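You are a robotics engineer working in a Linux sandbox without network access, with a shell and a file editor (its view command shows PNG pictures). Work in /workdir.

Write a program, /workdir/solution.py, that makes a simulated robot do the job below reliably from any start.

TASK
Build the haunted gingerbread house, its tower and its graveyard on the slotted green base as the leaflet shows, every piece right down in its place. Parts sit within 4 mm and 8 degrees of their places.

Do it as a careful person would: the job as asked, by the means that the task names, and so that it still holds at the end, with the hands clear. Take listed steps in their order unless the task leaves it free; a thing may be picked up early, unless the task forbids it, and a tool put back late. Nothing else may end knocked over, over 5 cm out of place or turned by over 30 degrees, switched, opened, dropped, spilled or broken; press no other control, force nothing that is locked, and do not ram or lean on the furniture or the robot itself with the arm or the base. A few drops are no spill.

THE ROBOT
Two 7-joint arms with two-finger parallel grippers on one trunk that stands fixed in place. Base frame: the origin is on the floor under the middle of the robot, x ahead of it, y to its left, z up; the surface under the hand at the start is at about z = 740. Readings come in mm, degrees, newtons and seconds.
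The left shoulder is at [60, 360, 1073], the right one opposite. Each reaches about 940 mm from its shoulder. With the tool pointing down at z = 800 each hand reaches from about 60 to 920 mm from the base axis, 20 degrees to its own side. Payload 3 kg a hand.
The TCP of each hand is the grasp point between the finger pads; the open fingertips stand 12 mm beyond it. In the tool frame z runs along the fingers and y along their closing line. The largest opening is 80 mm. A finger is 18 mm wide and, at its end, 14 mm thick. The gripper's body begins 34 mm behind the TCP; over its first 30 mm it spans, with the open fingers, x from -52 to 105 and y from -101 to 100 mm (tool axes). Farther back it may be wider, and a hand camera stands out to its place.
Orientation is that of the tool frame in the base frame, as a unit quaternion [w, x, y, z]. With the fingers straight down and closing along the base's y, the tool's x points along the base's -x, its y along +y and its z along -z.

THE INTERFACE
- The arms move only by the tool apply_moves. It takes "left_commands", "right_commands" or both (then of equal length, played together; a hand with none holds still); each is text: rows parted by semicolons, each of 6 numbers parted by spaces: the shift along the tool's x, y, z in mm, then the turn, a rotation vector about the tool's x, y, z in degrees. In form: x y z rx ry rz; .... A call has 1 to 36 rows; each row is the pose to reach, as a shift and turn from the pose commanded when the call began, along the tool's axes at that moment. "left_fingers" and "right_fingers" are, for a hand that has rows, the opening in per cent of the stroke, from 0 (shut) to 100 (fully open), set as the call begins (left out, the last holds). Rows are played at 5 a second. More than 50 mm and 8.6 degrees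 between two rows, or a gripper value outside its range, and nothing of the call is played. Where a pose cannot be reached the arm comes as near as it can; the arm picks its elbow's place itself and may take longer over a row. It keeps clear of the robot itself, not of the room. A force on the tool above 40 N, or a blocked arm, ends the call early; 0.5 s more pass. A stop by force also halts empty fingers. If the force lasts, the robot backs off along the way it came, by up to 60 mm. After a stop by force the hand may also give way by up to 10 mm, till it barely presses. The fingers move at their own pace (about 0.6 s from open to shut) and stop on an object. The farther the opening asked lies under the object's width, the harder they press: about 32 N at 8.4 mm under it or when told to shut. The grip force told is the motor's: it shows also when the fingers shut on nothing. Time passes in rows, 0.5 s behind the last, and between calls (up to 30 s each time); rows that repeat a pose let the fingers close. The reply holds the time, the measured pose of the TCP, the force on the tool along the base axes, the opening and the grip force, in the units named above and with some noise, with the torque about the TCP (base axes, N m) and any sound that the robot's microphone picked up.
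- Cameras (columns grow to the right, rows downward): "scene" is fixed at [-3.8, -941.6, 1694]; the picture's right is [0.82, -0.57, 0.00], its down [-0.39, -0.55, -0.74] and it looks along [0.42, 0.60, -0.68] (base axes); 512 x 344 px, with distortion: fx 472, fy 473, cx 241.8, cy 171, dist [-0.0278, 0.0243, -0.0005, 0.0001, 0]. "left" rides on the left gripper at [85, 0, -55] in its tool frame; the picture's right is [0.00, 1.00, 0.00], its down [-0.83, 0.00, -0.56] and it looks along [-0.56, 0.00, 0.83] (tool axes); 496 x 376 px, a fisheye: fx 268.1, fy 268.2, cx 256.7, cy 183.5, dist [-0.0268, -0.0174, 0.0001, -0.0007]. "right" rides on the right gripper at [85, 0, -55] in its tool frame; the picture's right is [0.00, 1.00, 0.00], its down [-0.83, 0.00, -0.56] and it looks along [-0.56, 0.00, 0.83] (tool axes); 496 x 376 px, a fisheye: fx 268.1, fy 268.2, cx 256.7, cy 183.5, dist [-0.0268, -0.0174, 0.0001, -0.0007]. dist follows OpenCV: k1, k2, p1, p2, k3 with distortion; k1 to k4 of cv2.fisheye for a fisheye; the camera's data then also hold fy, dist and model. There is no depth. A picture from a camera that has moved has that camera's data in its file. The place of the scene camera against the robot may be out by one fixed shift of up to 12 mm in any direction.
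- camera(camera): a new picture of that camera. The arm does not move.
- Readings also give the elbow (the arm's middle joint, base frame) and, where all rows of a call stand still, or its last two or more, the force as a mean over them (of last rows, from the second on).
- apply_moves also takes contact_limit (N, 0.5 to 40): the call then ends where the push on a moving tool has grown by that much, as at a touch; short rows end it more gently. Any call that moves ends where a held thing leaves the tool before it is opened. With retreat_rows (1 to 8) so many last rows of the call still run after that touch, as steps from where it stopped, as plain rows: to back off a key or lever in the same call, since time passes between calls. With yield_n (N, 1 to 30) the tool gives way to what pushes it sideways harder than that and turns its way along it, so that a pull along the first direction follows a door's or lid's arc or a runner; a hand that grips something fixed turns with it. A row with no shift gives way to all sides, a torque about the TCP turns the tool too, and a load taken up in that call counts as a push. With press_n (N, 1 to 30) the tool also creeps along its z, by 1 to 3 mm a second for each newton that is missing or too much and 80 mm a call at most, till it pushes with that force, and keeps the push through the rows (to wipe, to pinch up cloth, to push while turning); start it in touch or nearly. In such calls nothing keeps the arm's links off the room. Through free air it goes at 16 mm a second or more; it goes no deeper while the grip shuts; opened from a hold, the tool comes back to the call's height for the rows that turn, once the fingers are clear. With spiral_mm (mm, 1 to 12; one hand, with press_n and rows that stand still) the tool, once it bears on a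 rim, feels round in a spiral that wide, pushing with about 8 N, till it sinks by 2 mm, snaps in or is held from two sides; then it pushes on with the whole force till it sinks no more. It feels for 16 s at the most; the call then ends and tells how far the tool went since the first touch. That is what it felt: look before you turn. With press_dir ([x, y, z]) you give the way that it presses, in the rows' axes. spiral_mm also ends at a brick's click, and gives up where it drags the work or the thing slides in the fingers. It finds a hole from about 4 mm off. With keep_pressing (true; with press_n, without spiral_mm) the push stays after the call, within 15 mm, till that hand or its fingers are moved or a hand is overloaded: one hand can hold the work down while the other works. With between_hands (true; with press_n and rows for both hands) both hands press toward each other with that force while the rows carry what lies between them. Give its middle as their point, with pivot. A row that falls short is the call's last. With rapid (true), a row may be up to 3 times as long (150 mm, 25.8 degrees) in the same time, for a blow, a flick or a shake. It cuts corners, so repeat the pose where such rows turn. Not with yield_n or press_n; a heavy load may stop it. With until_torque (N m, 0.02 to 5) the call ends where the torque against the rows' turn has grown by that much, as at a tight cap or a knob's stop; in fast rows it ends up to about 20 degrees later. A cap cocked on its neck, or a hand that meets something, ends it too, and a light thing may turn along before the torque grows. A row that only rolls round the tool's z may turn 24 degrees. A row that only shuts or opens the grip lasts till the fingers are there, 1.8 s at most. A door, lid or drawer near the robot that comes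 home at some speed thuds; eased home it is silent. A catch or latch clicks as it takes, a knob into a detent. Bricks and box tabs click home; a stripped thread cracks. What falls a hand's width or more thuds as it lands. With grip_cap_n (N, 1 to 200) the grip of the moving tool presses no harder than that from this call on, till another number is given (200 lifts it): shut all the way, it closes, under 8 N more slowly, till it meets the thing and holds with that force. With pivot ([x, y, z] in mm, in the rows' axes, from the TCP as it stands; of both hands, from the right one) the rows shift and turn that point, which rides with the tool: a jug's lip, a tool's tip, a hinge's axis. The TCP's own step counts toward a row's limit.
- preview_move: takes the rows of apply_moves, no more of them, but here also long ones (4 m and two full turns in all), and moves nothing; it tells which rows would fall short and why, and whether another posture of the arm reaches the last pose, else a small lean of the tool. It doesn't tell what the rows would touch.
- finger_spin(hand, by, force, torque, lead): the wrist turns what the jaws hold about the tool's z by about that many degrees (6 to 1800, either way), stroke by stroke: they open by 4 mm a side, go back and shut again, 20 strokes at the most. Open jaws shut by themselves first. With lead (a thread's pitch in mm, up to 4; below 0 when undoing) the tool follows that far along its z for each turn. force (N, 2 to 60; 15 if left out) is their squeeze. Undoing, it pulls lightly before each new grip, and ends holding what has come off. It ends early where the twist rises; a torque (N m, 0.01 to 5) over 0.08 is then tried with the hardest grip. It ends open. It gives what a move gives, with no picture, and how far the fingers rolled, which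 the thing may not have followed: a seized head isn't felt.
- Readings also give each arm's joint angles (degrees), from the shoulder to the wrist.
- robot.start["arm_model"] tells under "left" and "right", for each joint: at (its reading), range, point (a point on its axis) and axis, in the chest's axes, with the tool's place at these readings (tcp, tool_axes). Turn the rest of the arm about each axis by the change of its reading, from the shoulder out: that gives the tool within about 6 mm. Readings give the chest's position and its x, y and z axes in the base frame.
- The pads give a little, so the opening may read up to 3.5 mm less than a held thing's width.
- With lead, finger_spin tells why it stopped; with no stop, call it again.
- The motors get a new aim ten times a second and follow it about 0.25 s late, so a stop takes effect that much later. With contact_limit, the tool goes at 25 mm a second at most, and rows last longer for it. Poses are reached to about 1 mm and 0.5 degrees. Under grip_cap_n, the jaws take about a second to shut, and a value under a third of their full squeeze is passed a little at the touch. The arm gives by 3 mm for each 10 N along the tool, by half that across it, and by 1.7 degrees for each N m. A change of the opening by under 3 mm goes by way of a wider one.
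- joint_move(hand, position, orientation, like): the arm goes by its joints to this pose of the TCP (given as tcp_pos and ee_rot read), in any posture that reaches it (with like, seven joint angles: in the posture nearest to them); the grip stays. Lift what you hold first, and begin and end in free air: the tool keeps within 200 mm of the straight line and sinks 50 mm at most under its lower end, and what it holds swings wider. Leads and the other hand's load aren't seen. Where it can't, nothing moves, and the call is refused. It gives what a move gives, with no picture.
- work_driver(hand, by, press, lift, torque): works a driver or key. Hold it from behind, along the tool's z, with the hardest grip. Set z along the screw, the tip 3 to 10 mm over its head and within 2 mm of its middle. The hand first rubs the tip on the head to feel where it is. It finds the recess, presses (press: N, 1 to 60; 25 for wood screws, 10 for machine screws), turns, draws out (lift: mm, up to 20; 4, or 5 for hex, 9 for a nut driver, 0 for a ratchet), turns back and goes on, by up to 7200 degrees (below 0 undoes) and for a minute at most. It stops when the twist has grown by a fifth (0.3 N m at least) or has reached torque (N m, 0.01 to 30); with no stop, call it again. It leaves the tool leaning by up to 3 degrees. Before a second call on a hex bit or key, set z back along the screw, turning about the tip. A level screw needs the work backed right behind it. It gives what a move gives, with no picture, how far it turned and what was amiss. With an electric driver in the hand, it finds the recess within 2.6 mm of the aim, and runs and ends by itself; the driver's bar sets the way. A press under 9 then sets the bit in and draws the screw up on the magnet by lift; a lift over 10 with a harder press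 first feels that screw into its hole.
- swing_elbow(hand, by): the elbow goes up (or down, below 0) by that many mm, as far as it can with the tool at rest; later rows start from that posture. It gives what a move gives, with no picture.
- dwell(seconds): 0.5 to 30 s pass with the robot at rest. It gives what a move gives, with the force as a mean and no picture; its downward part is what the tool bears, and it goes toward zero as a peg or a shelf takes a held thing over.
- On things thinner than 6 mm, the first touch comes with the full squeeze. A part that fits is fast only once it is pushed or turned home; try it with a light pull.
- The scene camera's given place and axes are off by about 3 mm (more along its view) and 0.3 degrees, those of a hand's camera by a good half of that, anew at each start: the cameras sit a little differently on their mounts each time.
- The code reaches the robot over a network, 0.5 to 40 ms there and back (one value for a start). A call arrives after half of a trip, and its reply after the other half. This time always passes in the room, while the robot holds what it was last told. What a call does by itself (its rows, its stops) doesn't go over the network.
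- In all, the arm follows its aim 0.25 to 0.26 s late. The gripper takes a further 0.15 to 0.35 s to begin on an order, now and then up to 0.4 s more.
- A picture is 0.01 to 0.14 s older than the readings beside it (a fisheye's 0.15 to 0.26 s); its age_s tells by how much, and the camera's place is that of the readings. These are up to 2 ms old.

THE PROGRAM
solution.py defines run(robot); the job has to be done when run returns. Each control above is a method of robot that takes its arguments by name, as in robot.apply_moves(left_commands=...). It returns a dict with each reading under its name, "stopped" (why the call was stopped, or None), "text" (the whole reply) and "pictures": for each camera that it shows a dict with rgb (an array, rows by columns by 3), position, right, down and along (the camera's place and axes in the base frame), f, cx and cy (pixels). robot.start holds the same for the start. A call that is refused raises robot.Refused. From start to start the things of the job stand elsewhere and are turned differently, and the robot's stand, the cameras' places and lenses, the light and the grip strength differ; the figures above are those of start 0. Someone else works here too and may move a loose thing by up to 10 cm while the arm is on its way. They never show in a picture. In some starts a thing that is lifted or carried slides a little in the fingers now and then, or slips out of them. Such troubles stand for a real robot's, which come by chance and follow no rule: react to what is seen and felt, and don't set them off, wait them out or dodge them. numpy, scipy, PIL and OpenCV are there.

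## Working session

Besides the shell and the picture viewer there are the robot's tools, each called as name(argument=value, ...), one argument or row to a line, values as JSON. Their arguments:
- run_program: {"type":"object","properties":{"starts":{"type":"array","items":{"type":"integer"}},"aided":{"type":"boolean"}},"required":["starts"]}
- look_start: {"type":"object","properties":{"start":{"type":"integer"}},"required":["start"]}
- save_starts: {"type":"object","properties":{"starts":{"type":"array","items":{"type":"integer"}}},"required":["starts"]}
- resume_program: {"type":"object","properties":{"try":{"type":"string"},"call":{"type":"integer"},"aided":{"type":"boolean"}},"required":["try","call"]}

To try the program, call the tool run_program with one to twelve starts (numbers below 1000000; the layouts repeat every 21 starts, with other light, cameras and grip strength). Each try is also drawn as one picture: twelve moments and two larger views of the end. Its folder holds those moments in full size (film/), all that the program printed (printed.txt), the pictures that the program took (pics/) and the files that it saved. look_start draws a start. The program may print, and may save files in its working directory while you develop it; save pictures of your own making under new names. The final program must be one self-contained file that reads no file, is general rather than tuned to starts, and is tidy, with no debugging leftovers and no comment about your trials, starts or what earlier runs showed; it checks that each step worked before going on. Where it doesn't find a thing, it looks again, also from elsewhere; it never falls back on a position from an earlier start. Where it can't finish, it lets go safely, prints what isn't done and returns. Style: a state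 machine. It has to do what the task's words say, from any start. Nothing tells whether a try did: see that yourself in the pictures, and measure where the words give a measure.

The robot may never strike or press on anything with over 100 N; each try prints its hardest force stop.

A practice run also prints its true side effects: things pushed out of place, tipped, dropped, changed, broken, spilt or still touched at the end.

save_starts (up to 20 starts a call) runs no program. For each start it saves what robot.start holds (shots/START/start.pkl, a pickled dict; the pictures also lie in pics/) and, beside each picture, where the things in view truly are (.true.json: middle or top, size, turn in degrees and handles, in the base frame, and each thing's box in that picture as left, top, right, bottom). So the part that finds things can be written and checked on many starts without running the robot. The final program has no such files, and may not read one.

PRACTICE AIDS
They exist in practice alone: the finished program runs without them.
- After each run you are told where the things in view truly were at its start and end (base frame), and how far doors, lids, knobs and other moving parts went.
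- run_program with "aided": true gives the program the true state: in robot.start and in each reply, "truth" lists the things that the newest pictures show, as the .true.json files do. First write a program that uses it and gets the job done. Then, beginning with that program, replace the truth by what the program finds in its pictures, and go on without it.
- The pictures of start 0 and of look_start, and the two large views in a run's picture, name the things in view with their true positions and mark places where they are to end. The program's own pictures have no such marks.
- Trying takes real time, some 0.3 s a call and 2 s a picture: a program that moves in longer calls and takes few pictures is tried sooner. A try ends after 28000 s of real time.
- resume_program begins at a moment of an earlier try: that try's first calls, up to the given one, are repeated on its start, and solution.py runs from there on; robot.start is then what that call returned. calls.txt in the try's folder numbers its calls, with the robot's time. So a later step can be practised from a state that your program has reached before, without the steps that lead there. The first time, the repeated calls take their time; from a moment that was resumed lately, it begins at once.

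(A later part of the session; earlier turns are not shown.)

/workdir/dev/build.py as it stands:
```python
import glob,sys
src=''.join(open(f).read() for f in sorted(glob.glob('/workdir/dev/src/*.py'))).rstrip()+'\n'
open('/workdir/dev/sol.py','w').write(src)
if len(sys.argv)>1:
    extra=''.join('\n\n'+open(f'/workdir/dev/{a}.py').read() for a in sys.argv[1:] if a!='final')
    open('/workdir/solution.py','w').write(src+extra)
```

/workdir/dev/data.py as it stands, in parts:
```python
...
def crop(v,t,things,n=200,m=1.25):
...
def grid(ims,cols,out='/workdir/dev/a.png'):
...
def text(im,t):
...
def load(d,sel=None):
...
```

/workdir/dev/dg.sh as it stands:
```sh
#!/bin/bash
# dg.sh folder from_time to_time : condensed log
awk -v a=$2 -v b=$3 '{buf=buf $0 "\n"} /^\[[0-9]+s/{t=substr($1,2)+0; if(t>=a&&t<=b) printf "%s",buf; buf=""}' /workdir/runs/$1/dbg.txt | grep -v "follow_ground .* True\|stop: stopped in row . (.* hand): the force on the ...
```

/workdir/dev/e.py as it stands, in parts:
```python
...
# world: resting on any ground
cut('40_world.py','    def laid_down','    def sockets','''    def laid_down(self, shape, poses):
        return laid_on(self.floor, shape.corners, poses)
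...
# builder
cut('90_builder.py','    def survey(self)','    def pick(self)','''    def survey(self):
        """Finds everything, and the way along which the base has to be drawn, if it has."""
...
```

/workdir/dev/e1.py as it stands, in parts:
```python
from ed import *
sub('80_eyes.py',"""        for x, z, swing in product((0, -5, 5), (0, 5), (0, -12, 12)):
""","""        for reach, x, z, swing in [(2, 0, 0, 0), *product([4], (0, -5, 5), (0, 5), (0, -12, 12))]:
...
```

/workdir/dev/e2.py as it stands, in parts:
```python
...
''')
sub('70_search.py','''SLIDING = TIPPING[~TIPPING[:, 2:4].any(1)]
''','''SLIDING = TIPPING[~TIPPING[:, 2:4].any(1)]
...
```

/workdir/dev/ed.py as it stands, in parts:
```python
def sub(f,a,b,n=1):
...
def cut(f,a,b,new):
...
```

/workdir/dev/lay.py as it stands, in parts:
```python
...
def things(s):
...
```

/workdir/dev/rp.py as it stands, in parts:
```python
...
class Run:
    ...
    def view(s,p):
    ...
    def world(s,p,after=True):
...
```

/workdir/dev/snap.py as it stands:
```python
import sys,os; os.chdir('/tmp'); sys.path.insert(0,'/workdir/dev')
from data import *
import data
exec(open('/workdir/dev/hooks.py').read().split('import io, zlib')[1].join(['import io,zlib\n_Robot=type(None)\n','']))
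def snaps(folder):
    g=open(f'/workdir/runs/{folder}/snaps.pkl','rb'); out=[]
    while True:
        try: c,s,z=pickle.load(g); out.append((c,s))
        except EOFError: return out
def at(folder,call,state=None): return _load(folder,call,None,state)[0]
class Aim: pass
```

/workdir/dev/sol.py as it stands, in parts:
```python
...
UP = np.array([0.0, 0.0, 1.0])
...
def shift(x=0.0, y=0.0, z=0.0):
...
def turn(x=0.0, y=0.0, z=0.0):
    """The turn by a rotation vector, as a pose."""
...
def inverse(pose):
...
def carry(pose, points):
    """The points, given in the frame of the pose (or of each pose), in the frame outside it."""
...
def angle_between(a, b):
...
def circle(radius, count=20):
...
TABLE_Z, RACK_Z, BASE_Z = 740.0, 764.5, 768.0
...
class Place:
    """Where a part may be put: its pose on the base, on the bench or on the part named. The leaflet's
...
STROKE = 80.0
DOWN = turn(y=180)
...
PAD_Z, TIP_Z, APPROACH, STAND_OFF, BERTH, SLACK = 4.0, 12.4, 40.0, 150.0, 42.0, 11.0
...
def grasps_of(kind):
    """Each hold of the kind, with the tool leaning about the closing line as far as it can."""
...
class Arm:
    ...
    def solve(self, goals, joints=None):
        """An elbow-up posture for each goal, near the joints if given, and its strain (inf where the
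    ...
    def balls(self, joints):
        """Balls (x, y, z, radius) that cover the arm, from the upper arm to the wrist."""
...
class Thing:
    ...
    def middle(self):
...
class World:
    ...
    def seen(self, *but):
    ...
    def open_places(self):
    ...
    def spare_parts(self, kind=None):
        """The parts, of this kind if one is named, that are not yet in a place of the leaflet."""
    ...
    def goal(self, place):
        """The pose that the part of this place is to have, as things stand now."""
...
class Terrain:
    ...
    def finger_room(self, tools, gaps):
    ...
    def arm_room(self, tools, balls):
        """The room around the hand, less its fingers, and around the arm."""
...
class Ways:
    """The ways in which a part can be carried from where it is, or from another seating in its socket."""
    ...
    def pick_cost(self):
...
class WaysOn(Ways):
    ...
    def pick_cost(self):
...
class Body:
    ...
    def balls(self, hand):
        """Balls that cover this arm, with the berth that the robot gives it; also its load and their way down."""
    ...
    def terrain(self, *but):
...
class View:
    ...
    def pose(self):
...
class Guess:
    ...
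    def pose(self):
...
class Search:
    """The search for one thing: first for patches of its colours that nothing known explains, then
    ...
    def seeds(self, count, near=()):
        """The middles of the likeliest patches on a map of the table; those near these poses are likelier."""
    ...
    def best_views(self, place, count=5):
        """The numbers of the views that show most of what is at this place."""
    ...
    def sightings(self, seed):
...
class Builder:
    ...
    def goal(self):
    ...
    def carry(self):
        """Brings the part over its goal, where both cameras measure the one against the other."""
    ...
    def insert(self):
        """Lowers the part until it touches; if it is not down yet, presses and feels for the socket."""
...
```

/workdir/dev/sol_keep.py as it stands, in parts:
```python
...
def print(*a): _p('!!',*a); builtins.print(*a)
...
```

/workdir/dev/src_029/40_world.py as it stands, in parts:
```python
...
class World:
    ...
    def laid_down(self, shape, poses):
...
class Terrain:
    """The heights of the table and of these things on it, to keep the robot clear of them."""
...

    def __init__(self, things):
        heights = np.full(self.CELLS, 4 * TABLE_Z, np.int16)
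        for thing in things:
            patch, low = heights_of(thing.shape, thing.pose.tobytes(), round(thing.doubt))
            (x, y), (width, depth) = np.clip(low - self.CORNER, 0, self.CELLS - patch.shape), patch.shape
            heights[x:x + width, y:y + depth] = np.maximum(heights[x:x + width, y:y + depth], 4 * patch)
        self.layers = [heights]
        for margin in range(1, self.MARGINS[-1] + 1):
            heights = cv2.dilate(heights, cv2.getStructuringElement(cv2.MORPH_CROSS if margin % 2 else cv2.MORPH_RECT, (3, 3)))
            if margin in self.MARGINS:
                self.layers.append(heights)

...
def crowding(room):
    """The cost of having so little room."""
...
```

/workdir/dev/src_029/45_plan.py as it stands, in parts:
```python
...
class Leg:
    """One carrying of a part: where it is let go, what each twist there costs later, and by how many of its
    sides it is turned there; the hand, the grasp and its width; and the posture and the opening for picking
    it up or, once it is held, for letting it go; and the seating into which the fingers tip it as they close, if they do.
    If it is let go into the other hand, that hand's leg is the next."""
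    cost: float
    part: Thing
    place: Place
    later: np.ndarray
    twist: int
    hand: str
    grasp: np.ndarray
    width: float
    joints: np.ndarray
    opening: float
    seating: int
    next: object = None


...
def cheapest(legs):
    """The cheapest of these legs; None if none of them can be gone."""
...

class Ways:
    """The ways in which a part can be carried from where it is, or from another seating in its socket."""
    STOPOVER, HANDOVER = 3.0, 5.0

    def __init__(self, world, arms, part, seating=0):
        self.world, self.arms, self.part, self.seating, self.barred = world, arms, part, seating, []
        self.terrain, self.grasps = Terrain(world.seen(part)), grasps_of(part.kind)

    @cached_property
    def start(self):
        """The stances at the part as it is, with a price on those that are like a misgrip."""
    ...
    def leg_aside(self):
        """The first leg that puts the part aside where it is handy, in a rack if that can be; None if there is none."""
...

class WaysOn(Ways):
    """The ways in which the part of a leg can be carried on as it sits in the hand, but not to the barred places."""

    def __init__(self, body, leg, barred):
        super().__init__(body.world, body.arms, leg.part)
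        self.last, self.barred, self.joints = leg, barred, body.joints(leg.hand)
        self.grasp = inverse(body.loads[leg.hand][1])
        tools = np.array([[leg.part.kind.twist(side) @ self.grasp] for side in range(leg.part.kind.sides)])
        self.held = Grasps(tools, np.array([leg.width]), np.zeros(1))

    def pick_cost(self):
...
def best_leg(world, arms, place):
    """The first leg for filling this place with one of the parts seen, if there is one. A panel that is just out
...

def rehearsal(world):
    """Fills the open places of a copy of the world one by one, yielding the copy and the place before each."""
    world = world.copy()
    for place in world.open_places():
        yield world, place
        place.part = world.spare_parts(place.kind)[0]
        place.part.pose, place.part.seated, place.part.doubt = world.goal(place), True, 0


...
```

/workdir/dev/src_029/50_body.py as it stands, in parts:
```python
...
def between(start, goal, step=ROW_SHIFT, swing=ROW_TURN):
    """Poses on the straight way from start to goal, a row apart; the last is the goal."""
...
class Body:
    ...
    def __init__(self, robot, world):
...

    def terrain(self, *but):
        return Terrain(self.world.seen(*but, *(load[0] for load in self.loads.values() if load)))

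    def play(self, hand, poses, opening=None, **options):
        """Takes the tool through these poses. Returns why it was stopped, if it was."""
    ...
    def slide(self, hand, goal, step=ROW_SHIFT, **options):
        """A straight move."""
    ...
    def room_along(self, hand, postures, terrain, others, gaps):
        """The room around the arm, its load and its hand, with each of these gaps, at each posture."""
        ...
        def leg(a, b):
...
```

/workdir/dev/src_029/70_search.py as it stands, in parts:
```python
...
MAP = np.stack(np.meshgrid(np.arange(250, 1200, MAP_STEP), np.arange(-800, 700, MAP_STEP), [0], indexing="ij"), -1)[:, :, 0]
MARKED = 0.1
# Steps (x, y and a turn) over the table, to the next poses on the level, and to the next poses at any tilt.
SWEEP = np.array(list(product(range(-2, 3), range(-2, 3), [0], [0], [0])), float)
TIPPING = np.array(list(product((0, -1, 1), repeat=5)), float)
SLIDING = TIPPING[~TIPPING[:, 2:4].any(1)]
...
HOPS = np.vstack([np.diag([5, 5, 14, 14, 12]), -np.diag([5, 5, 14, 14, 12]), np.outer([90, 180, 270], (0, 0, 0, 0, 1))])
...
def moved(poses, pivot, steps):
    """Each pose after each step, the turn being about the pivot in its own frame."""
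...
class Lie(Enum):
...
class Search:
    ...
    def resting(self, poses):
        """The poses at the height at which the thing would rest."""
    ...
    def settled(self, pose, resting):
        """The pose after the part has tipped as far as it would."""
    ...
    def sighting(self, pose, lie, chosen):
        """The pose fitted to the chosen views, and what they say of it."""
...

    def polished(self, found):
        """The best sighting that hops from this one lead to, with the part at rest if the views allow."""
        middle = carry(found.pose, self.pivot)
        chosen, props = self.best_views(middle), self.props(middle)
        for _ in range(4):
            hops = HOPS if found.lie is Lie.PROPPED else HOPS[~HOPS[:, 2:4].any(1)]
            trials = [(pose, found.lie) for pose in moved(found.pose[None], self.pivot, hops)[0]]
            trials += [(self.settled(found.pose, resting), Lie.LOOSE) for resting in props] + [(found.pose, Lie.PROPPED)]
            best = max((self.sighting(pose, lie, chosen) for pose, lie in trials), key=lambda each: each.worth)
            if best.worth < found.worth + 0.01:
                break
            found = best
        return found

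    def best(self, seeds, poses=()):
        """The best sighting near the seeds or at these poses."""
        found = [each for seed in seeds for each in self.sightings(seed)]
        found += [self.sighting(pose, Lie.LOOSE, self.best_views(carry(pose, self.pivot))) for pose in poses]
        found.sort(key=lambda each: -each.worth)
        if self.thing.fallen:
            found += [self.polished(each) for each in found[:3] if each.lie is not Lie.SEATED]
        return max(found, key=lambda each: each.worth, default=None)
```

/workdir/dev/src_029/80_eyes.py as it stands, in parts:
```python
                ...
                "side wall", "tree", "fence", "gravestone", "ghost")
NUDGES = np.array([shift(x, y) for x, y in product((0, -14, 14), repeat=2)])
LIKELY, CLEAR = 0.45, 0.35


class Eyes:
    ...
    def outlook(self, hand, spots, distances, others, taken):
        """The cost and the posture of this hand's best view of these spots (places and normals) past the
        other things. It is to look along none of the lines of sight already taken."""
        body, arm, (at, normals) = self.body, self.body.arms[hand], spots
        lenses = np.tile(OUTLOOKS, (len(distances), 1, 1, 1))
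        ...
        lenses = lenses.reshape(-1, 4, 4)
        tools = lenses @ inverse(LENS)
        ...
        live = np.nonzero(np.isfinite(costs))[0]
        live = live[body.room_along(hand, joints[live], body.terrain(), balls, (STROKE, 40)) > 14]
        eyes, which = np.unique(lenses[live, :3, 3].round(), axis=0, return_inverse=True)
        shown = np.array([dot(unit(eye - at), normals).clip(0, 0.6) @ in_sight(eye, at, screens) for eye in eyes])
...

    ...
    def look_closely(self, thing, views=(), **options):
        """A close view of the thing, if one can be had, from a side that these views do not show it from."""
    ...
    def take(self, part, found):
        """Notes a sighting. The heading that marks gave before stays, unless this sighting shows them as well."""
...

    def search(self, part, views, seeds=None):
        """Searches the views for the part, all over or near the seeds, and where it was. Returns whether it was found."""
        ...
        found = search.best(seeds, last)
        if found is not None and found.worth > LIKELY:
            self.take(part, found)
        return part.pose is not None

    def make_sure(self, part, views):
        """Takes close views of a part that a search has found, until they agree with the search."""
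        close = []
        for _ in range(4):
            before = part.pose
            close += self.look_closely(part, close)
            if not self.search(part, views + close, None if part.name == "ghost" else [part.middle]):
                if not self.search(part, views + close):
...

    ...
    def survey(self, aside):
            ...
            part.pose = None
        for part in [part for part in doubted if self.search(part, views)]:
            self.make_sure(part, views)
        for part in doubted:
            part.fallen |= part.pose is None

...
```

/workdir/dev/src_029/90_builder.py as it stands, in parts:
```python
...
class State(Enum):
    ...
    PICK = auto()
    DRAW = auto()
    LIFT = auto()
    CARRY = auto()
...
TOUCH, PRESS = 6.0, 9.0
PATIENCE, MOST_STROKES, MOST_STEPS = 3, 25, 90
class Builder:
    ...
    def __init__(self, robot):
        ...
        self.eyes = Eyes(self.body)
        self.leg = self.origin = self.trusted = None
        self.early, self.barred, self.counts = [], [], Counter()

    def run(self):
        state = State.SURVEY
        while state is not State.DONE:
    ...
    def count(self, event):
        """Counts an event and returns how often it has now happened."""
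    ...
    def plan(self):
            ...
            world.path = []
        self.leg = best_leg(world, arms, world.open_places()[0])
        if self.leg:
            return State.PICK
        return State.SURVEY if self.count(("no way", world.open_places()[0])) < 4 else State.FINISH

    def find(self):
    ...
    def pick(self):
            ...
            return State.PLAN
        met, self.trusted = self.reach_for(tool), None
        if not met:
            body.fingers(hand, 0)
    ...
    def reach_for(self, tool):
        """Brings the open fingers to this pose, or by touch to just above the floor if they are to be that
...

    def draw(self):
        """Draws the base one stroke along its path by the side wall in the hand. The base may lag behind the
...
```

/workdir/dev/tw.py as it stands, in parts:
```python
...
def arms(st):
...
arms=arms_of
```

```bash
cd /workdir/dev; ./dg.sh 030_start219 0 480 150 | grep -v "^confirm .* True\|^measure_\|^release\|\] check\|\] insert\|\] pick" | head -60;  ./dg.sh 030_start219 684 1100 150 | grep -v "^confirm .* True" | head -30; cat ../runs/030_start219/printed.txt | tail -5
```

```text
search roof p11 True ([846.5,-301.2,752.3],0,False) e0.83 n968 w1.14 
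search spire p11 True ([570.4,-268.5,761.5],0,False) e0.77 n420 w1.02 
search wide drum p11 True ([862.5,50.1,761.5],0,False) e0.77 n675 w1.14 faced 49.2
search slim drum p11 False None e0.41 n516 w0.43 
search chimney p11 True ([734.8,-468.3,749.7],0,False) e0.73 n335 w0.89 
search pumpkin p11 True ([579.4,-169.0,761.5],0,False) e0.83 n370 w1.12 faced 1.9
search ghost p11 True ([814.8,-417.5,761.6],0,False) e0.67 n272 w0.86 
search roof p12 True ([846.0,-300.8,752.3],0,False) e0.76 n1389 w1.08 
search spire p13 True ([570.6,-269.2,761.5],0,False) e0.77 n617 w1.06 
search wide drum p14 True ([862.4,50.3,761.5],0,False) e0.76 n861 w1.17 faced 68.0
search chimney p15 True ([734.6,-468.3,749.7],0,False) e0.74 n574 w0.97 
sound [('heard','thud,thud,thud')]
search pumpkin p16 True ([579.1,-169.2,761.5],0,False) e0.76 n468 w1.11 faced 2.6
search ghost p17 True ([814.1,-415.7,761.8],0,False) e0.59 n431 w0.85 
[136s c58 p18] survey
search slim drum p28 False None e0.49 n122 w0.44 
[201s c91 p28] survey
[201s c91 p28] plan side wall right cost 0.5 w61 lean 20 -> base side wall step 2
[257s c107 p31] carry
[269s c118 p33] plan side wall left cost 2.2 w7 lean 30 -> base side wall step 2
[318s c137 p36] carry
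stop: None F [-1.2,0.8,4.0] press []
[330s c149 p38] plan window gable left cost 1.0 w7 lean 30 -> base window gable step 2
[370s c167 p41] carry
[383s c178 p43] plan door gable left cost 0.0 w7 lean 0 -> base door gable step 3
[418s c197 p46] carry
[430s c208 p48] plan roof right cost 0.1 w22 lean 10 -> base roof step 4
stop: row 3 (right hand): the held thing left the tool; the comma F [-1.6,-0.6,-0.8]  []
[455s c222 p49] carry
!! carry: the right arm was stopped on its way: row 3 (right hand): the held thing left the tool; the commanded pose is now the measured one
[458s c224 p49] recover
search roof p51 True ([849.9,-300.0,752.5],0,False) e0.88 n732 w1.17 
search roof p52 True ([849.5,-300.3,752.5],0,False) e0.89 n1326 w1.19 
[480s c234 p52] find
[480s c234 p52] plan roof right cost 0.1 w22 lean 10 -> base roof step 4
measure_seat wide drum p71 True [0.2,-0.7,0,0.5,0.1,3.1] e0.79 n380 w1.14 faced 35.5
[684s c341 p71] check
[684s c341 p71] plan
search slim drum p81 False None e0.19 n530 w-0.02 
[758s c376 p81] survey
search slim drum p90 False None e0.16 n293 w0.09 
[842s c405 p90] survey
[842s c405 p90] plan
search slim drum p100 False None e0.15 n472 w-0.05 
[934s c437 p100] survey
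[934s c437 p100] plan
search slim drum p110 False None e0.17 n541 w-0.01 
[1027s c469 p110] survey
[1027s c469 p110] plan
[1027s c469 p110] finish
not done: step 8, gravestone
not done: step 8, gravestone
not done: step 9, fence
not done: step 9, fence
sim 1027 s, real 1449 s, cpu 333 s, mem 359 MB
```

View /workdir/runs/030_start219/film.png

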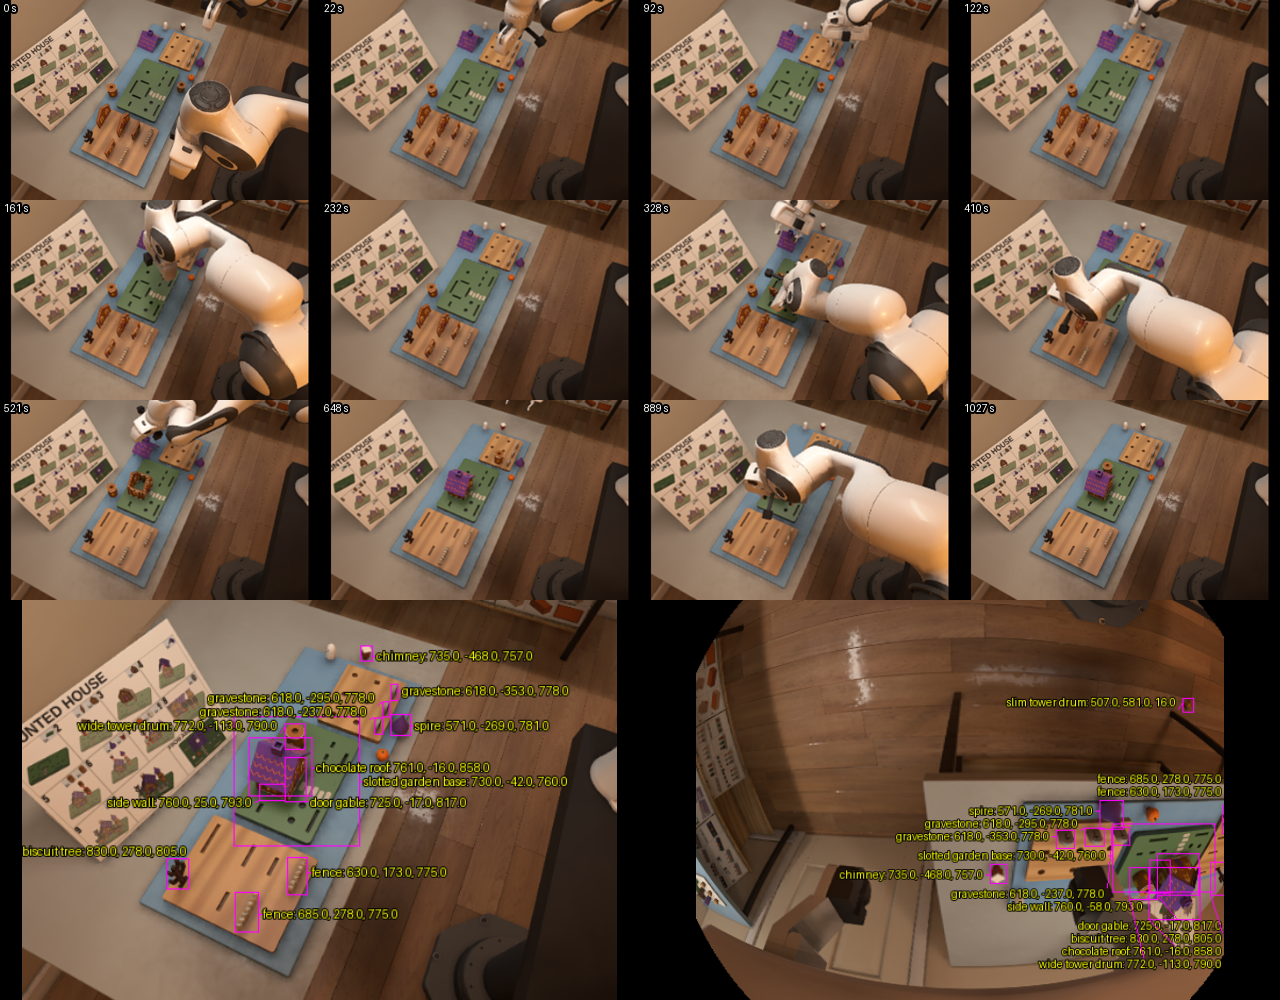

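```bash
cd /workdir/dev; cat t2.py; cat data.py | head -60; cat rp.py
```

```text
from rt import *
from snap import _load
import zlib
def house(arm,j):
    T,P,A=arm.forward(j[None]); return P[0,5]-np.sign(arm.shoulder[1])*73*A[0,5],P[0,3]
for folder in sys.argv[1:]:
    out=[]
    for c,s in snaps(folder):
        if s not in('LIFT','INSERT'): continue
        b=_load(folder,c,None,s)[0]; h=b.leg.hand; arm=b.body.arms[h]; j=b.body.joints(h); T=b.body.tool(h)
        k=arm.solve(T[None],b.leg.joints[None])[0][0]
        (a,e),(a2,e2)=house(arm,j),house(arm,k)
        out.append(f"{h[0]}{np.linalg.norm(e-e2):.0f}/{np.linalg.norm(a-a2):.0f}/{(a-a2)[2]:.0f}")
    print(folder,' '.join(out))
from tw import *
import glob
def pic(f):
    p=json.load(open(f.replace('.png','.json'))); p['rgb']=cv2.imread(f)[...,::-1].copy(); return p
def survey(s):
    d=glob.glob(f'/workdir/runs/01[23]_start{s}')[0]
    cams={h:Camera() for h in HANDS}; V=[]
    for f in sorted(glob.glob(d+'/pics/*.png')):
        if 'scene' in f: continue
        h=f.split('_')[-1][:-4]; p=pic(f)
        T=pose_of(p['position'],np.array([p['right'],p['down'],p['along']]).T)@inverse(LENS)
        v=View(p,cams[h],[(gripper_shape(80),T)]); v.file=f; v.hand=h; V.append(v)
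    return V
def labels(v,w,step=2):
    "solid colour id per pixel, thing index"
    g=np.stack(np.meshgrid(np.arange(0,496,step),np.arange(0,376,step)),-1); rays=v.rays(g.reshape(-1,2).astype(float))
    depth=np.where(rays[:,2]<0,(TABLE_Z-v.eye[2])/np.minimum(rays[:,2],-1e-6),np.inf)
    P=carry(inverse(w.bench.pose),v.eye+rays*np.minimum(depth,5000)[:,None]); lab=np.where((np.abs(P[:,0])<520)&(P[:,1]>-195)&(P[:,1]<185),PALE,-1)
    for t in w.seen():
        e,r=carry(inverse(t.pose),v.eye),rays@t.pose[:3,:3]
        near=np.nonzero(np.linalg.norm(np.cross(r,t.shape.middle-e),axis=1)<t.shape.radius)[0]
        if not len(near): continue
        for so in t.shape.solids:
            d=so.entry(e,r[near]); m=d<depth[near]; depth[near[m]]=d[m]; lab[near[m]]=so.colour if not getattr(t,'skip',0) else -1
    for sh,T in v.grippers: lab[sh.entry(T,v.eye,rays)<depth]=-1
    lab[np.linalg.norm(g.reshape(-1,2)-v.centre,axis=1)>245]=-1
    return lab.reshape(g.shape[:2])

def rays(v,pixels):
    flat=(pixels-v.centre)/v.focal; angle=bent=np.maximum(np.linalg.norm(flat,axis=-1,keepdims=True),1e-9)
    for _ in range(8): angle=np.minimum(bent/np.polyval(v.bend,angle**2),1.4)
    return np.concatenate([flat/bent*np.sin(angle),np.cos(angle)],-1)@v.pose[:3,:3].T
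View.rays=rays
COL=np.array([(100,100,100),(80,140,255),(230,190,120),(0,160,0),(130,60,0),(160,0,200),(255,120,0),(220,0,0),(0,70,70),(70,0,40),(255,255,0),(0,0,60)],np.float32)
def classes(v): return np.einsum('cij,ck->ijk',v.chances,COL).clip(0,255).astype(np.uint8)
def overlay(v,things,k=1,box=None,others=None):
    im=(255*(v.rgb/255)**.75).astype(np.uint8); x0,y0,x1,y1=box or (0,0,496,376)
    im=cv2.warpAffine(im,np.array([[k,0,-k*x0],[0,k,-k*y0]],float),(int(k*(x1-x0)),int(k*(y1-y0))),flags=cv2.INTER_CUBIC)
    for t in things:
        e,px,o=visible_outline(v,t.shape,t.pose,[a for a in (others or things) if a is not t])
        for p in px: cv2.circle(im,(int(round((p[0]-x0)*k*8)),int(round((p[1]-y0)*k*8))),5 if k<2 else 8,(0,255,255),-1,cv2.LINE_AA,3)
    return im[::-1,::-1]
def crop(v,t,things,n=200,m=1.25):
    c=v.pixels(t.middle); r=t.shape.radius*v.scale(t.middle)*m
    return cv2.resize(overlay(v,[t],n/2/r,(c[0]-r,c[1]-r,c[0]+r,c[1]+r),things),(n,n))
def grid(ims,cols,out='/workdir/dev/a.png'):
    ims=list(ims)
    while len(ims)%cols: ims.append(0*ims[0])
    cv2.imwrite(out,np.vstack([np.hstack(ims[i:i+cols]) for i in range(0,len(ims),cols)])[...,::-1])
def text(im,t):
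    im=np.ascontiguousarray(im); cv2.putText(im,t,(3,13),0,.42,(255,255,0),1); return im
def load(d,sel=None):
    cams={h:Camera() for h in HANDS}; V=[]
    for f in sorted(glob.glob(d+'/pics/*.png')):
        if 'scene' in f: continue
        h=f.split('_')[-1][:-4]; p=pic(f)
        T=pose_of(p['position'],np.array([p['right'],p['down'],p['along']]).T)@inverse(LENS)
        v=View(p,cams[h],[(gripper_shape(80),T)]); v.file=f; v.hand=h; v.n=int(f.split('/')[-1][:3]); V.append(v)
    return V
def staged(s):
from data import *
class Run:
    def __init__(s,n):
        s.d=sorted(glob.glob(f'/workdir/runs/*_start{n}' if isinstance(n,int) else f'/workdir/runs/{n}'))[-1]
        s.L,s.V=pickle.load(open(s.d+'/log.pkl','rb'))
        s.files=[f for f in sorted(glob.glob(s.d+'/pics/*.png'),key=lambda f:int(f.split('/')[-1].split('_')[0])) if '/000_' not in f]
        s.cams={h:Camera() for h in HANDS}
        for l in s.L:
            if l[5]:
                for h in HANDS: s.cams[h].mount,s.cams[h].tints=l[5][h][:2]
                break
    def view(s,p):
        "p counts from 1, as in the printed log"
        h,g,poses,mount,loads=s.V[p-1][:5]; t=s.cams[h].tints.copy()
        v=View(pic(s.files[p-1]),s.cams[h],[(gripper_shape(round(a)),T) for a,T in g]); v.hand=h; v.n=p; v.loads=loads; v.tools=dict(zip(HANDS,[T for a,T in g]))
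        if len(s.V[p-1])>5: v.drift=s.V[p-1][5]
        if t.any(): s.cams[h].tints=t
        return v
    def world(s,p,after=True):
        "the world after the state that took picture p, or as it was when p was taken"
        w=World(); l=next(l for l in s.L if l[2]>=p) if after else [l for l in s.L if l[2]<p][-1]
        T=[w.base,w.bench,w.leaflet]+w.parts
        for t,x in zip(T,l[3]): t.pose,t.seated,t.faced,t.doubt=x
        if not after:
            for t,x in zip(T,s.V[p-1][2]): t.pose=x
            for h,(i,it) in s.V[p-1][4].items(): w.parts[i].pose=s.V[p-1][1][HANDS.index(h)][1]@it
        for pl,i in zip(w.places,l[4]): pl.part=None if i is None else w.parts[i]
        return w
    def show(s,ps,name=None,k=1,cols=3,m=1.5,after=True,n=330):
        ims=[]
        for p in ps:
            v=s.view(p); w=s.world(p,after)
            if name:
                c=[q for q in w.seen() if q.name==name]; t=min(c,key=lambda q:min(np.linalg.norm(q.middle-T[:3,3]) for T in v.tools.values()))
                cc=v.pixels(t.middle); r=t.shape.radius*v.scale(t.middle)*m
                ims.append(text(cv2.resize(overlay(v,w.seen(),n/2/r,(cc[0]-r,cc[1]-r,cc[0]+r,cc[1]+r)),(n,n)),f'{p} {v.hand}'))
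            else: ims.append(text(overlay(v,w.seen(),k),f'{p} {v.hand}'))
        grid(ims,cols)
if __name__=='__main__':
    a=sys.argv; R=Run(int(a[1]) if a[1].isdigit() else a[1]); ps=list(map(int,a[2].split(',')))
    R.show(ps,a[3].replace('_',' ') if len(a)>3 and a[3]!='-' else None,cols=min(len(ps),4 if len(a)>3 and a[3]!='-' else 3),after=len(a)<5)
```

```bash
cd /workdir/dev; export OMP_NUM_THREADS=1; cat > /tmp/s1.py <<'EOF'
import sys; sys.path.insert(0,'/workdir/dev')
from rp import *
R=Run('030_start219'); w=R.world(11); V=[R.view(p) for p in range(3,12)]
part=[p for p in w.parts if p.name=='slim drum'][0]
for hide in (True,False):
    keep={p:p.pose for p in w.parts}
    if hide:
        for p in w.parts:
            if p.name in('chimney','pumpkin','ghost'): p.pose=None
    S=Search(V,w,part); seeds=S.seeds(5); print('seeds',np.round(seeds))
    for s in seeds[:3]:
        for f in sorted(S.sightings(s),key=lambda f:-f.worth)[:3]: print('  ',carry(f.pose,part.shape.middle).round(),round(angle_between(f.pose[:3,2],UP)),f.lie.name,'e%.2f ar%.2f n%.0f fill%.2f mk%.2f w%.2f'%(f.verdict.edges,f.verdict.around,f.verdict.seen,f.fill,f.marked,f.worth))
    for p in keep: p.pose=keep[p]
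part.pose=shift(601,-95,761.5)
ch=S.best_views(part.middle); print(ch)
grid([text(crop(V[i],part,w.seen(),250,2),str(i)) for i in ch],5)
EOF
python /tmp/s1.py; cat > /tmp/s2.py <<'EOF'
import sys; sys.path.insert(0,'/workdir/dev')
from snap import *
S=snaps('030_start229'); print(S[-12:])
c=[x for x in S if x[1]=='PLAN'][-1]; b=at('030_start229',*c); w=b.world; A=b.body.arms
p=w.spare_parts('chimney')[0]; print(p.pose.round(2),p.doubt,p.fallen,carry(inverse(w.bench.pose),p.middle))
W=Ways(w,A,p); print('pick',[h.pick_cost.min() for h in W.start],'put',[h.put_cost.min() for h in W.at(w.goal(w.open_places()[0]))])
print([(q.name,q.middle.round()) for q in w.seen() if np.linalg.norm((q.middle-p.middle)[:2])<160])
g=grasps_of(p.kind); T=(p.pose@g.tools).reshape(-1,4,4); wd=np.tile(g.widths,4); lean=angle_between(T[:,:3,2],-UP); sl=np.degrees(np.arcsin(np.abs(T[:,2,1])))
ok=(lean<50)&(sl<30); T=T[ok]; wd=wd[ok]; j,st=A['right'].solve(T)
for t,x,l,s,jj in list(zip(T,wd,lean[ok],st,j))[:40]: print(round(l),x.round(),carry(inverse(p.pose),t[:3,3]).round(),'strain',s.round(1),'fing',W.terrain.finger_room(t[None],x).round(1),W.terrain.finger_room(t[None],x+7).round(1),'arm',W.terrain.arm_room(t[None],A['right'].balls(jj[None])).round(1))
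EOF
python /tmp/s2.py
```

```text
seeds [[ 598.  -92.  771.]
 [ 578. -168.  771.]
 [ 626.  260.  783.]
 [ 626.  228.  783.]
 [ 730. -464.  759.]]
   [600. -95. 777.] 180 LOOSE e0.40 ar0.06 n520 fill0.33 mk-0.06 w0.44
   [ 597. -103.  777.] 0 LOOSE e0.25 ar0.12 n536 fill0.34 mk0.04 w0.33
   [ 593. -111.  768.] 91 LOOSE e0.37 ar0.12 n586 fill0.10 mk-0.04 w0.32
   [ 576. -171.  777.] 0 LOOSE e0.23 ar0.01 n542 fill0.01 mk-0.09 w0.17
   [ 573. -151.  770.] 91 LOOSE e0.25 ar0.04 n590 fill-0.12 mk-0.08 w0.14
   [ 586. -173.  768.] 90 LOOSE e0.22 ar0.01 n601 fill-0.01 mk-0.24 w0.09
   [620. 267. 781.] 90 LOOSE e0.20 ar0.12 n281 fill-0.15 mk-0.22 w-0.02
   [623. 257. 789.] 180 LOOSE e0.10 ar0.12 n263 fill-0.10 mk-0.16 w-0.06
   [622. 273. 781.] 90 LOOSE e0.10 ar0.10 n295 fill-0.11 mk-0.22 w-0.08
seeds [[ 598.  -92.  771.]
 [ 626.  260.  783.]
 [ 594. -124.  771.]
 [ 626.  228.  783.]
 [ 766.  152.  783.]]
   [600. -95. 777.] 180 LOOSE e0.40 ar0.06 n520 fill0.33 mk-0.06 w0.44
   [ 597. -103.  777.] 0 LOOSE e0.24 ar0.12 n536 fill0.36 mk0.05 w0.33
   [ 593. -111.  768.] 91 LOOSE e0.37 ar0.12 n586 fill0.10 mk-0.04 w0.32
   [620. 267. 781.] 90 LOOSE e0.20 ar0.12 n281 fill-0.15 mk-0.22 w-0.02
   [623. 257. 789.] 180 LOOSE e0.10 ar0.12 n263 fill-0.10 mk-0.16 w-0.06
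   [622. 273. 781.] 90 LOOSE e0.10 ar0.10 n295 fill-0.11 mk-0.22 w-0.08
   [601. -95. 777.] 180 LOOSE e0.40 ar0.06 n518 fill0.33 mk-0.04 w0.44
   [ 597. -103.  777.] 0 LOOSE e0.22 ar0.12 n547 fill0.34 mk0.06 w0.31
   [ 594. -111.  768.] 90 LOOSE e0.31 ar0.13 n599 fill0.09 mk0.05 w0.29
[np.int64(8), np.int64(4), np.int64(7), np.int64(0), np.int64(3)]
[(475, 'PLAN'), (475, 'PICK'), (481, 'FIND'), (493, 'PLAN'), (493, 'SURVEY'), (526, 'PLAN'), (526, 'SURVEY'), (555, 'PLAN'), (555, 'SURVEY'), (587, 'PLAN'), (587, 'FINISH'), (587, 'DONE')]
[[ 5.5000e-01  8.0000e-02 -8.3000e-01  7.9160e+02]
 [-8.4000e-01  6.0000e-02 -5.5000e-01 -2.2700e+02]
 [ 0.0000e+00  9.9000e-01  1.0000e-01  7.6093e+02]
 [ 0.0000e+00  0.0000e+00  0.0000e+00  1.0000e+00]] 1 False [188.2111337   54.30933398  -2.76585924]
pick [np.float64(inf), np.float64(inf)] put [np.float64(0.0014283607004328095), np.float64(7.270020742504186e-10)]
[('wide drum', array([ 743., -115.,  789.])), ('slim drum', array([ 744., -115.,  835.])), ('spire', array([ 743., -116.,  879.])), ('chimney', array([ 785., -231.,  762.])), ('pumpkin', array([ 671., -308.,  773.])), ('ghost', array([ 671., -238.,  780.]))]
44 22.0 [ 0.  3. 20.] strain 5.0 fing [-10.9] [-10.9] arm [-59.8]
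34 22.0 [ 0.  3. 20.] strain 2.4 fing [-10.2] [-13.7] arm [-45.4]
24 22.0 [ 0.  3. 19.] strain 0.5 fing [-13.] [-13.] arm [-25.2]
24 22.0 [ 0.  7. 21.] strain 0.5 fing [-9.3] [-9.4] arm [-22.6]
14 22.0 [ 0.  4. 18.] strain 0.0 fing [-12.] [-12.] arm [-3.5]
14 22.0 [ 0.  8. 20.] strain 0.0 fing [-8.1] [-8.1] arm [-1.4]
4 22.0 [ 0.  4. 18.] strain 0.0 fing [-10.7] [-10.7] arm [-3.5]
4 22.0 [ 0.  8. 18.] strain 0.0 fing [-6.7] [-6.7] arm [-3.5]
6 22.0 [ 0.  4. 17.] strain 0.0 fing [-9.5] [-9.6] arm [-66.5]
6 22.0 [ 0.  8. 17.] strain 0.0 fing [-5.6] [-5.6] arm [-65.5]
16 22.0 [ 0.  4. 16.] strain 0.2 fing [-8.5] [-9.7] arm [-78.2]
16 22.0 [ 0.  8. 16.] strain 0.2 fing [-4.7] [-5.9] arm [-76.1]
26 22.0 [-0.  4. 16.] strain inf fing [-9.2] [-9.2] arm [-85.8]
26 22.0 [ 0.  8. 14.] strain inf fing [-3.6] [-5.6] arm [-81.7]
36 22.0 [ 0.  3. 15.] strain inf fing [-8.5] [-11.1] arm [-91.7]
36 22.0 [ 0.  7. 13.] strain inf fing [-2.6] [-5.2] arm [-86.7]
46 22.0 [ 0.  3. 14.] strain inf fing [-7.5] [-10.7] arm [-97.4]
46 22.0 [ 0.  6. 12.] strain inf fing [-1.5] [-4.7] arm [-90.6]
44 22.0 [ 0.  3. 25.] strain 5.2 fing [-13.4] [-13.4] arm [-64.9]
34 22.0 [ 0.  3. 25.] strain 2.5 fing [-13.1] [-13.1] arm [-46.6]
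24 22.0 [ 0.  3. 24.] strain 0.6 fing [-12.5] [-12.5] arm [-25.7]
24 22.0 [ 0.  7. 26.] strain 0.6 fing [-8.8] [-8.8] arm [-22.]
14 22.0 [-0.  4. 23.] strain 0.0 fing [-11.5] [-11.5] arm [-4.8]
14 22.0 [ 0.  8. 25.] strain 0.0 fing [-7.6] [-7.6] arm [-2.5]
4 22.0 [ 0.  4. 23.] strain 0.0 fing [-10.2] [-10.2] arm [-0.5]
4 22.0 [ 0.  8. 23.] strain 0.0 fing [-6.2] [-6.2] arm [-0.5]
6 22.0 [ 0.  4. 22.] strain 0.0 fing [-9.5] [-10.] arm [-35.5]
6 22.0 [-0.  8. 22.] strain 0.0 fing [-5.5] [-6.] arm [-31.8]
16 22.0 [ 0.  4. 21.] strain 0.1 fing [-9.2] [-10.5] arm [-74.2]
16 22.0 [ 0.  8. 21.] strain 0.1 fing [-5.4] [-6.6] arm [-72.6]
26 22.0 [ 0.  4. 21.] strain inf fing [-10.7] [-10.7] arm [-85.8]
26 22.0 [ 0.  8. 19.] strain inf fing [-5.1] [-7.1] arm [-80.9]
36 22.0 [ 0.  3. 20.] strain inf fing [-10.6] [-13.2] arm [-92.5]
36 22.0 [ 0.  7. 18.] strain inf fing [-7.3] [-7.3] arm [-88.7]
46 22.0 [ 0.  3. 19.] strain inf fing [-13.4] [-13.5] arm [-99.4]
46 22.0 [ 0.  6. 17.] strain inf fing [-7.4] [-10.7] arm [-95.1]
24 18.0 [0. 3. 2.] strain 0.4 fing [-2.2] [-2.2] arm [-7.2]
24 18.0 [0. 7. 4.] strain 0.4 fing [1.4] [1.4] arm [-3.6]
14 18.0 [0. 4. 1.] strain 0.0 fing [-1.2] [-1.2] arm [-64.7]
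14 18.0 [0. 8. 3.] strain 0.0 fing [2.7] [2.7] arm [-57.8]
```

View /workdir/dev/a.png

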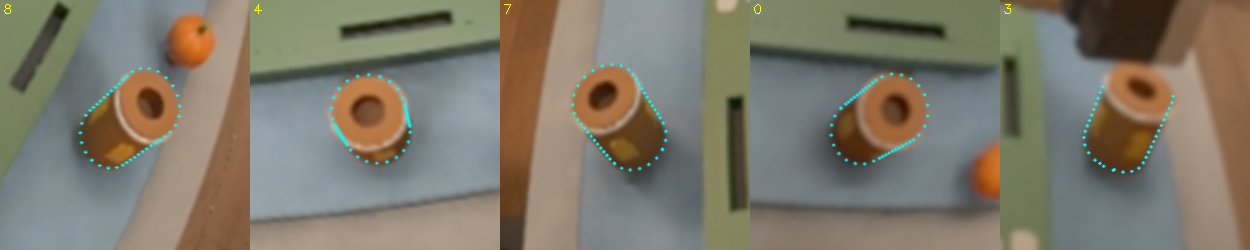

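```bash
cd /workdir/dev; export OMP_NUM_THREADS=1; grep -n "terrain(" src/*.py | cut -c1-150; cat > /tmp/e3.py <<'EOF'
import sys; sys.path.insert(0,'/workdir/dev')
from ed import *
# weak sightings are polished too
cut('70_search.py','    def polished(self, found):',None,'''    def polished(self, found):
        """The best sighting that hops from this one lead to, with the part at rest if the views allow."""
        middle, flip = carry(found.pose, self.pivot), self.thing.kind.flip
        chosen, props = self.best_views(middle), self.props(middle)
        for _ in range(4):
            hops = HOPS if found.lie is Lie.PROPPED else HOPS[~HOPS[:, 2:4].any(1)]
            trials = [(pose, found.lie) for pose in moved(found.pose[None], self.pivot, hops)[0]]
            if flip is not None:
                trials.append((self.resting(found.pose @ flip), Lie.LOOSE))
            if self.thing.fallen:
                trials += [(self.settled(found.pose, resting), Lie.LOOSE) for resting in props]
                trials.append((found.pose, Lie.PROPPED))
            best = max((self.sighting(pose, lie, chosen) for pose, lie in trials), key=lambda each: each.worth)
            if best.worth < found.worth + 0.01:
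                break
            found = best
        return found

    def best(self, seeds, poses=()):
        """The best sighting near the seeds or at these poses."""
        found = [each for seed in seeds for each in self.sightings(seed)]
        found += [self.sighting(pose, Lie.LOOSE, self.best_views(carry(pose, self.pivot))) for pose in poses]
        found.sort(key=lambda each: -each.worth)
        if self.thing.kind and found and (self.thing.fallen or found[0].worth < SURE):
            found += [self.polished(each) for each in found[:3] if each.lie is not Lie.SEATED]
        return max(found, key=lambda each: each.worth, default=None)
''')
sub('70_search.py','MARKED = 0.1\n','MARKED = 0.1\n# The worths of a sighting that is a hint, that is clear, that is likely true, and that needs no bettering.\nHINT, CLEAR, LIKELY, SURE = 0.28, 0.35, 0.45, 0.75\n')
sub('80_eyes.py','LIKELY, CLEAR = 0.45, 0.35\n','')
sub('80_eyes.py','def search(self, part, views, seeds=None):','def search(self, part, views, seeds=None, least=LIKELY):')
sub('80_eyes.py','''        if found is not None and found.worth > LIKELY:
            self.take(part, found)
        return part.pose''','''        if found is not None and found.worth > least:
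            self.take(part, found)
        return part.pose''')
sub('80_eyes.py','''        for part in [part for part in doubted if self.search(part, views)]:
            self.make_sure(part, views)
''','''        found = [part for part in doubted if self.search(part, views)]
        hinted = [part for part in doubted if part.pose is None and self.search(part, views, least=HINT)]
        for part in hinted + found:
            self.make_sure(part, views)
''')
sub('80_eyes.py','''        close = []
        for _ in range(4):
            before = part.pose
            close += self.look_closely(part, close)
''','''        close = []
        for _ in range(4):
            before = part.pose
            close += self.look_closely(part, close)
''')
# close looks stay high while a part is unseen
sub('80_eyes.py','''        live = live[body.room_along(hand, joints[live], body.terrain(), balls, (STROKE, 40)) > 14]
''','''        terrain = body.terrain(UNSEEN_Z if any(part.pose is None for part in self.world.parts) else TABLE_Z)
        live = live[body.room_along(hand, joints[live], terrain, balls, (STROKE, 40)) > 14]
''')
sub('80_eyes.py','''        other things. It is to look along none of the lines of sight already taken."""''','''        other things. It is to look along none of the lines of sight already taken, and to stay above where a
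        part that has not been found may stand."""''')
sub('80_eyes.py','NUDGES = ','UNSEEN_Z = BASE_Z + 60\nNUDGES = ')
sub('50_body.py','''    def terrain(self, *but):
        return Terrain(self.world.seen(*but, *(load[0] for load in self.loads.values() if load)))''','''    def terrain(self, level=TABLE_Z):
        return Terrain(self.world.seen(*(load[0] for load in self.loads.values() if load)), level)''')
sub('40_world.py','''    def __init__(self, things):
        heights = np.full(self.CELLS, 4 * TABLE_Z, np.int16)''','''    def __init__(self, things, level=TABLE_Z):
        heights = np.full(self.CELLS, 4 * level, np.int16)''')
# dragging
sub('45_plan.py','''    If it is let go into the other hand, that hand's leg is the next."""''','''    If it is let go into the other hand, that hand's leg is the next. If the grasp has no width, the part is dragged."""''')
sub('45_plan.py','''

class Ways:''','''# Ways to drag a part, and turns of a tool that presses on it.
DRAGS = np.array([shift(*way) for length in (25, 50, 80) for way in circle(length, 12)])
PRESSINGS = np.array([turn(z=heading) @ turn(*lean * way) @ DOWN for heading in range(0, 360, 30)
                      for lean, ways in ((0, 1), (20, 4), (40, 4)) for way in circle(1, ways)])


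class Ways:''')
sub('45_plan.py','''

class WaysOn(Ways):''','''
    def drag_ends(self):
        """The poses to which the part can slide freely, and not towards the table's edge, each after its cost."""
        world, part = self.world, self.part
        skin, ends = carry(part.pose, part.shape.skin[::3]), []
        for drag in DRAGS:
            points = skin + np.linspace(0, drag[:3, 3], 12)[:, None]
            sunk = (self.terrain.heights(points) > points[..., 2] + 2).sum(1)
            first, last = carry(inverse(world.bench.pose), points.mean(1))[[0, -1], 1]
            if sunk.max() == sunk[0] and last > min(first, -110):
                end = drag @ part.pose
                cost = min(there.pick_cost.min() for there in self.at(world.laid_down(part.shape, end), False))
                ends.append((min(cost, 15) + sunk[-1] + np.linalg.norm(drag[:3, 3]) / 40, end))
        return sorted(ends, key=lambda end: end[0])

    def drag(self):
        """The leg on which the fingertips, pressed on top of the part, slide it to where it is easier to grip."""
        part, terrain, gap = self.part, self.terrain, 4.0
        top = np.append(part.middle[:2], Terrain([part]).heights(part.middle))
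        edges = np.sign(PRESSINGS[:, 2, :3].round(3)) * (9, 15, TIP_Z)
        tools = shift(*top) @ PRESSINGS @ np.array([shift(*edge) for edge in edges])
        grasps, legs = inverse(part.pose) @ tools, []
        for price, end in self.drag_ends():
            stops = [tools, tools @ shift(z=-APPROACH), (part.pose + end) / 2 @ grasps, end @ grasps]
            for hand, arm in self.arms.items():
                joints, costs = arm.solve(tools)[0], price + angle_between(tools[:, :3, 2], -UP) / 15
                for poses in stops:
                    postures, strains = arm.solve(poses, joints)
                    rooms = np.minimum(terrain.finger_room(poses, gap), terrain.arm_room(poses, arm.balls(postures)))
                    costs += (strains + crowding(rooms)) / 2
                place = Place(0, part.name, inverse(self.world.bench.pose) @ end, "bench", False)
                best = costs.argmin()
                legs.append(Leg(costs[best], part, place, None, 0, hand, grasps[best], 0, joints[best], gap, 0))
        return cheapest(legs)


class WaysOn(Ways):''')
sub('45_plan.py','''def rehearsal(world):''','''def freeing_leg(world, arms, place):
    """A leg that brings a loose part for this place into the open, for want of a way to take it there."""
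    loose = [part for part in world.spare_parts(place.kind) if part.pose is not None and not part.seated]
    return cheapest(ways.leg_aside() or ways.drag() for ways in (Ways(world, arms, part) for part in loose))


def rehearsal(world):''')
sub('90_builder.py','''        self.leg = best_leg(world, arms, world.open_places()[0])
        if self.leg:
            return State.PICK
        return State.SURVEY if self.count(("no way", world.open_places()[0])) < 4 else State.FINISH
''','''        place = world.open_places()[0]
        self.leg = best_leg(world, arms, place)
        if self.leg and len(self.leg.part.misgrips) > PATIENCE and not self.leg.part.seated:
            self.leg = Ways(world, arms, self.leg.part).drag() or self.leg
        if not self.leg and self.count(("cramped", place)) < 2 * PATIENCE:
            self.leg = freeing_leg(world, arms, place)
        if self.leg:
            return State.PICK
        return State.SURVEY if self.count(("no way", place)) <= PATIENCE else State.FINISH
''')
sub('90_builder.py','''        met, self.trusted = self.reach_for(tool), None
''','''        self.trusted = None
        if not leg.width:
            return State.DRAG
        met = self.reach_for(tool)
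''')
sub('90_builder.py','    DRAW = auto()\n','    DRAG = auto()\n    DRAW = auto()\n')
sub('90_builder.py','''    def draw(self):''','''    def drag(self):
        """Presses the fingertips lightly on top of a cramped part and slides it into the open."""
        body, hand, part = self.body, self.leg.hand, self.leg.part
        tool, way = part.pose @ self.leg.grasp, (self.goal() - part.pose)[:2, 3]
        body.slide(hand, shift(z=10) @ tool, 8, contact_limit=TOUCH)
        body.slide(hand, shift(z=-6) @ tool, 1, contact_limit=2)
        pressed = shift(z=-1.5) @ body.tool(hand)
        body.play(hand, [pressed, *between(pressed, shift(*way) @ pressed, 4)], contact_limit=15)
        part.pose = shift(*(body.tool(hand) - pressed)[:2, 3]) @ part.pose
        part.fallen, part.misgrips = True, []
        body.play(hand, [shift(z=6) @ body.tool(hand), body.tool(hand) @ shift(z=-APPROACH)])
        return State.FIND

    def draw(self):''')
EOF
python /tmp/e3.py; python build.py; cat > /tmp/s3.py <<'EOF'
import sys; sys.path.insert(0,'/workdir/dev')
from rp import *
R=Run('030_start219'); w=R.world(11); V=[R.view(p) for p in range(3,12)]
part=[p for p in w.parts if p.name=='slim drum'][0]
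t0=time.time();S=Search(V,w,part); f=S.best(S.seeds(3)); print(carry(f.pose,part.shape.middle).round(),round(angle_between(f.pose[:3,2],UP)),f.lie.name,'e%.2f ar%.2f n%.0f fill%.2f mk%.2f w%.2f'%(f.verdict.edges,f.verdict.around,f.verdict.seen,f.fill,f.marked,f.worth),time.time()-t0)
from snap import at
b=at('030_start229',493,'PLAN'); w=b.world; A=b.body.arms; t0=time.time()
l=freeing_leg(w,A,w.open_places()[0]); print(time.time()-t0,l.cost,l.hand,l.width,(w.goal(l.place)-l.part.pose)[:3,3].round(),(l.part.pose@l.grasp).round(2))
EOF
python /tmp/s3.py
```

```text
src/50_body.py:63:    def terrain(self, *but):
src/50_body.py:157:        terrain, gaps = self.terrain(), np.unique(np.linspace(self.gap(hand), opening or self.gap(hand), 3).round())
src/80_eyes.py:69:        live = live[body.room_along(hand, joints[live], body.terrain(), balls, (STROKE, 40)) > 14]
src/90_builder.py:210:        rooms = body.room_along(hand, postures, body.terrain(), body.arms[OTHER[hand]].trunk, [self.leg.width])
[601. -95. 777.] 0 LOOSE e0.77 ar0.00 n543 fill0.42 mk0.49 w1.09 18.979794025421143
12.693432331085205 1.4326727433739 right 0 [ 22. -12.   0.] [[  -0.     -1.     -0.    785.68]
 [  -1.      0.      0.   -230.95]
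 [  -0.      0.     -1.    783.15]
 [   0.      0.      0.      1.  ]]
```

```bash
cd /workdir/dev; cat > res.py <<'EOF'
_RESUME=('030_start229',493,'PLAN'); _STOP=lambda b,n,r: b.world.places[8].part is not None
EOF
python build.py hooks res
```

```text
(no output)
```

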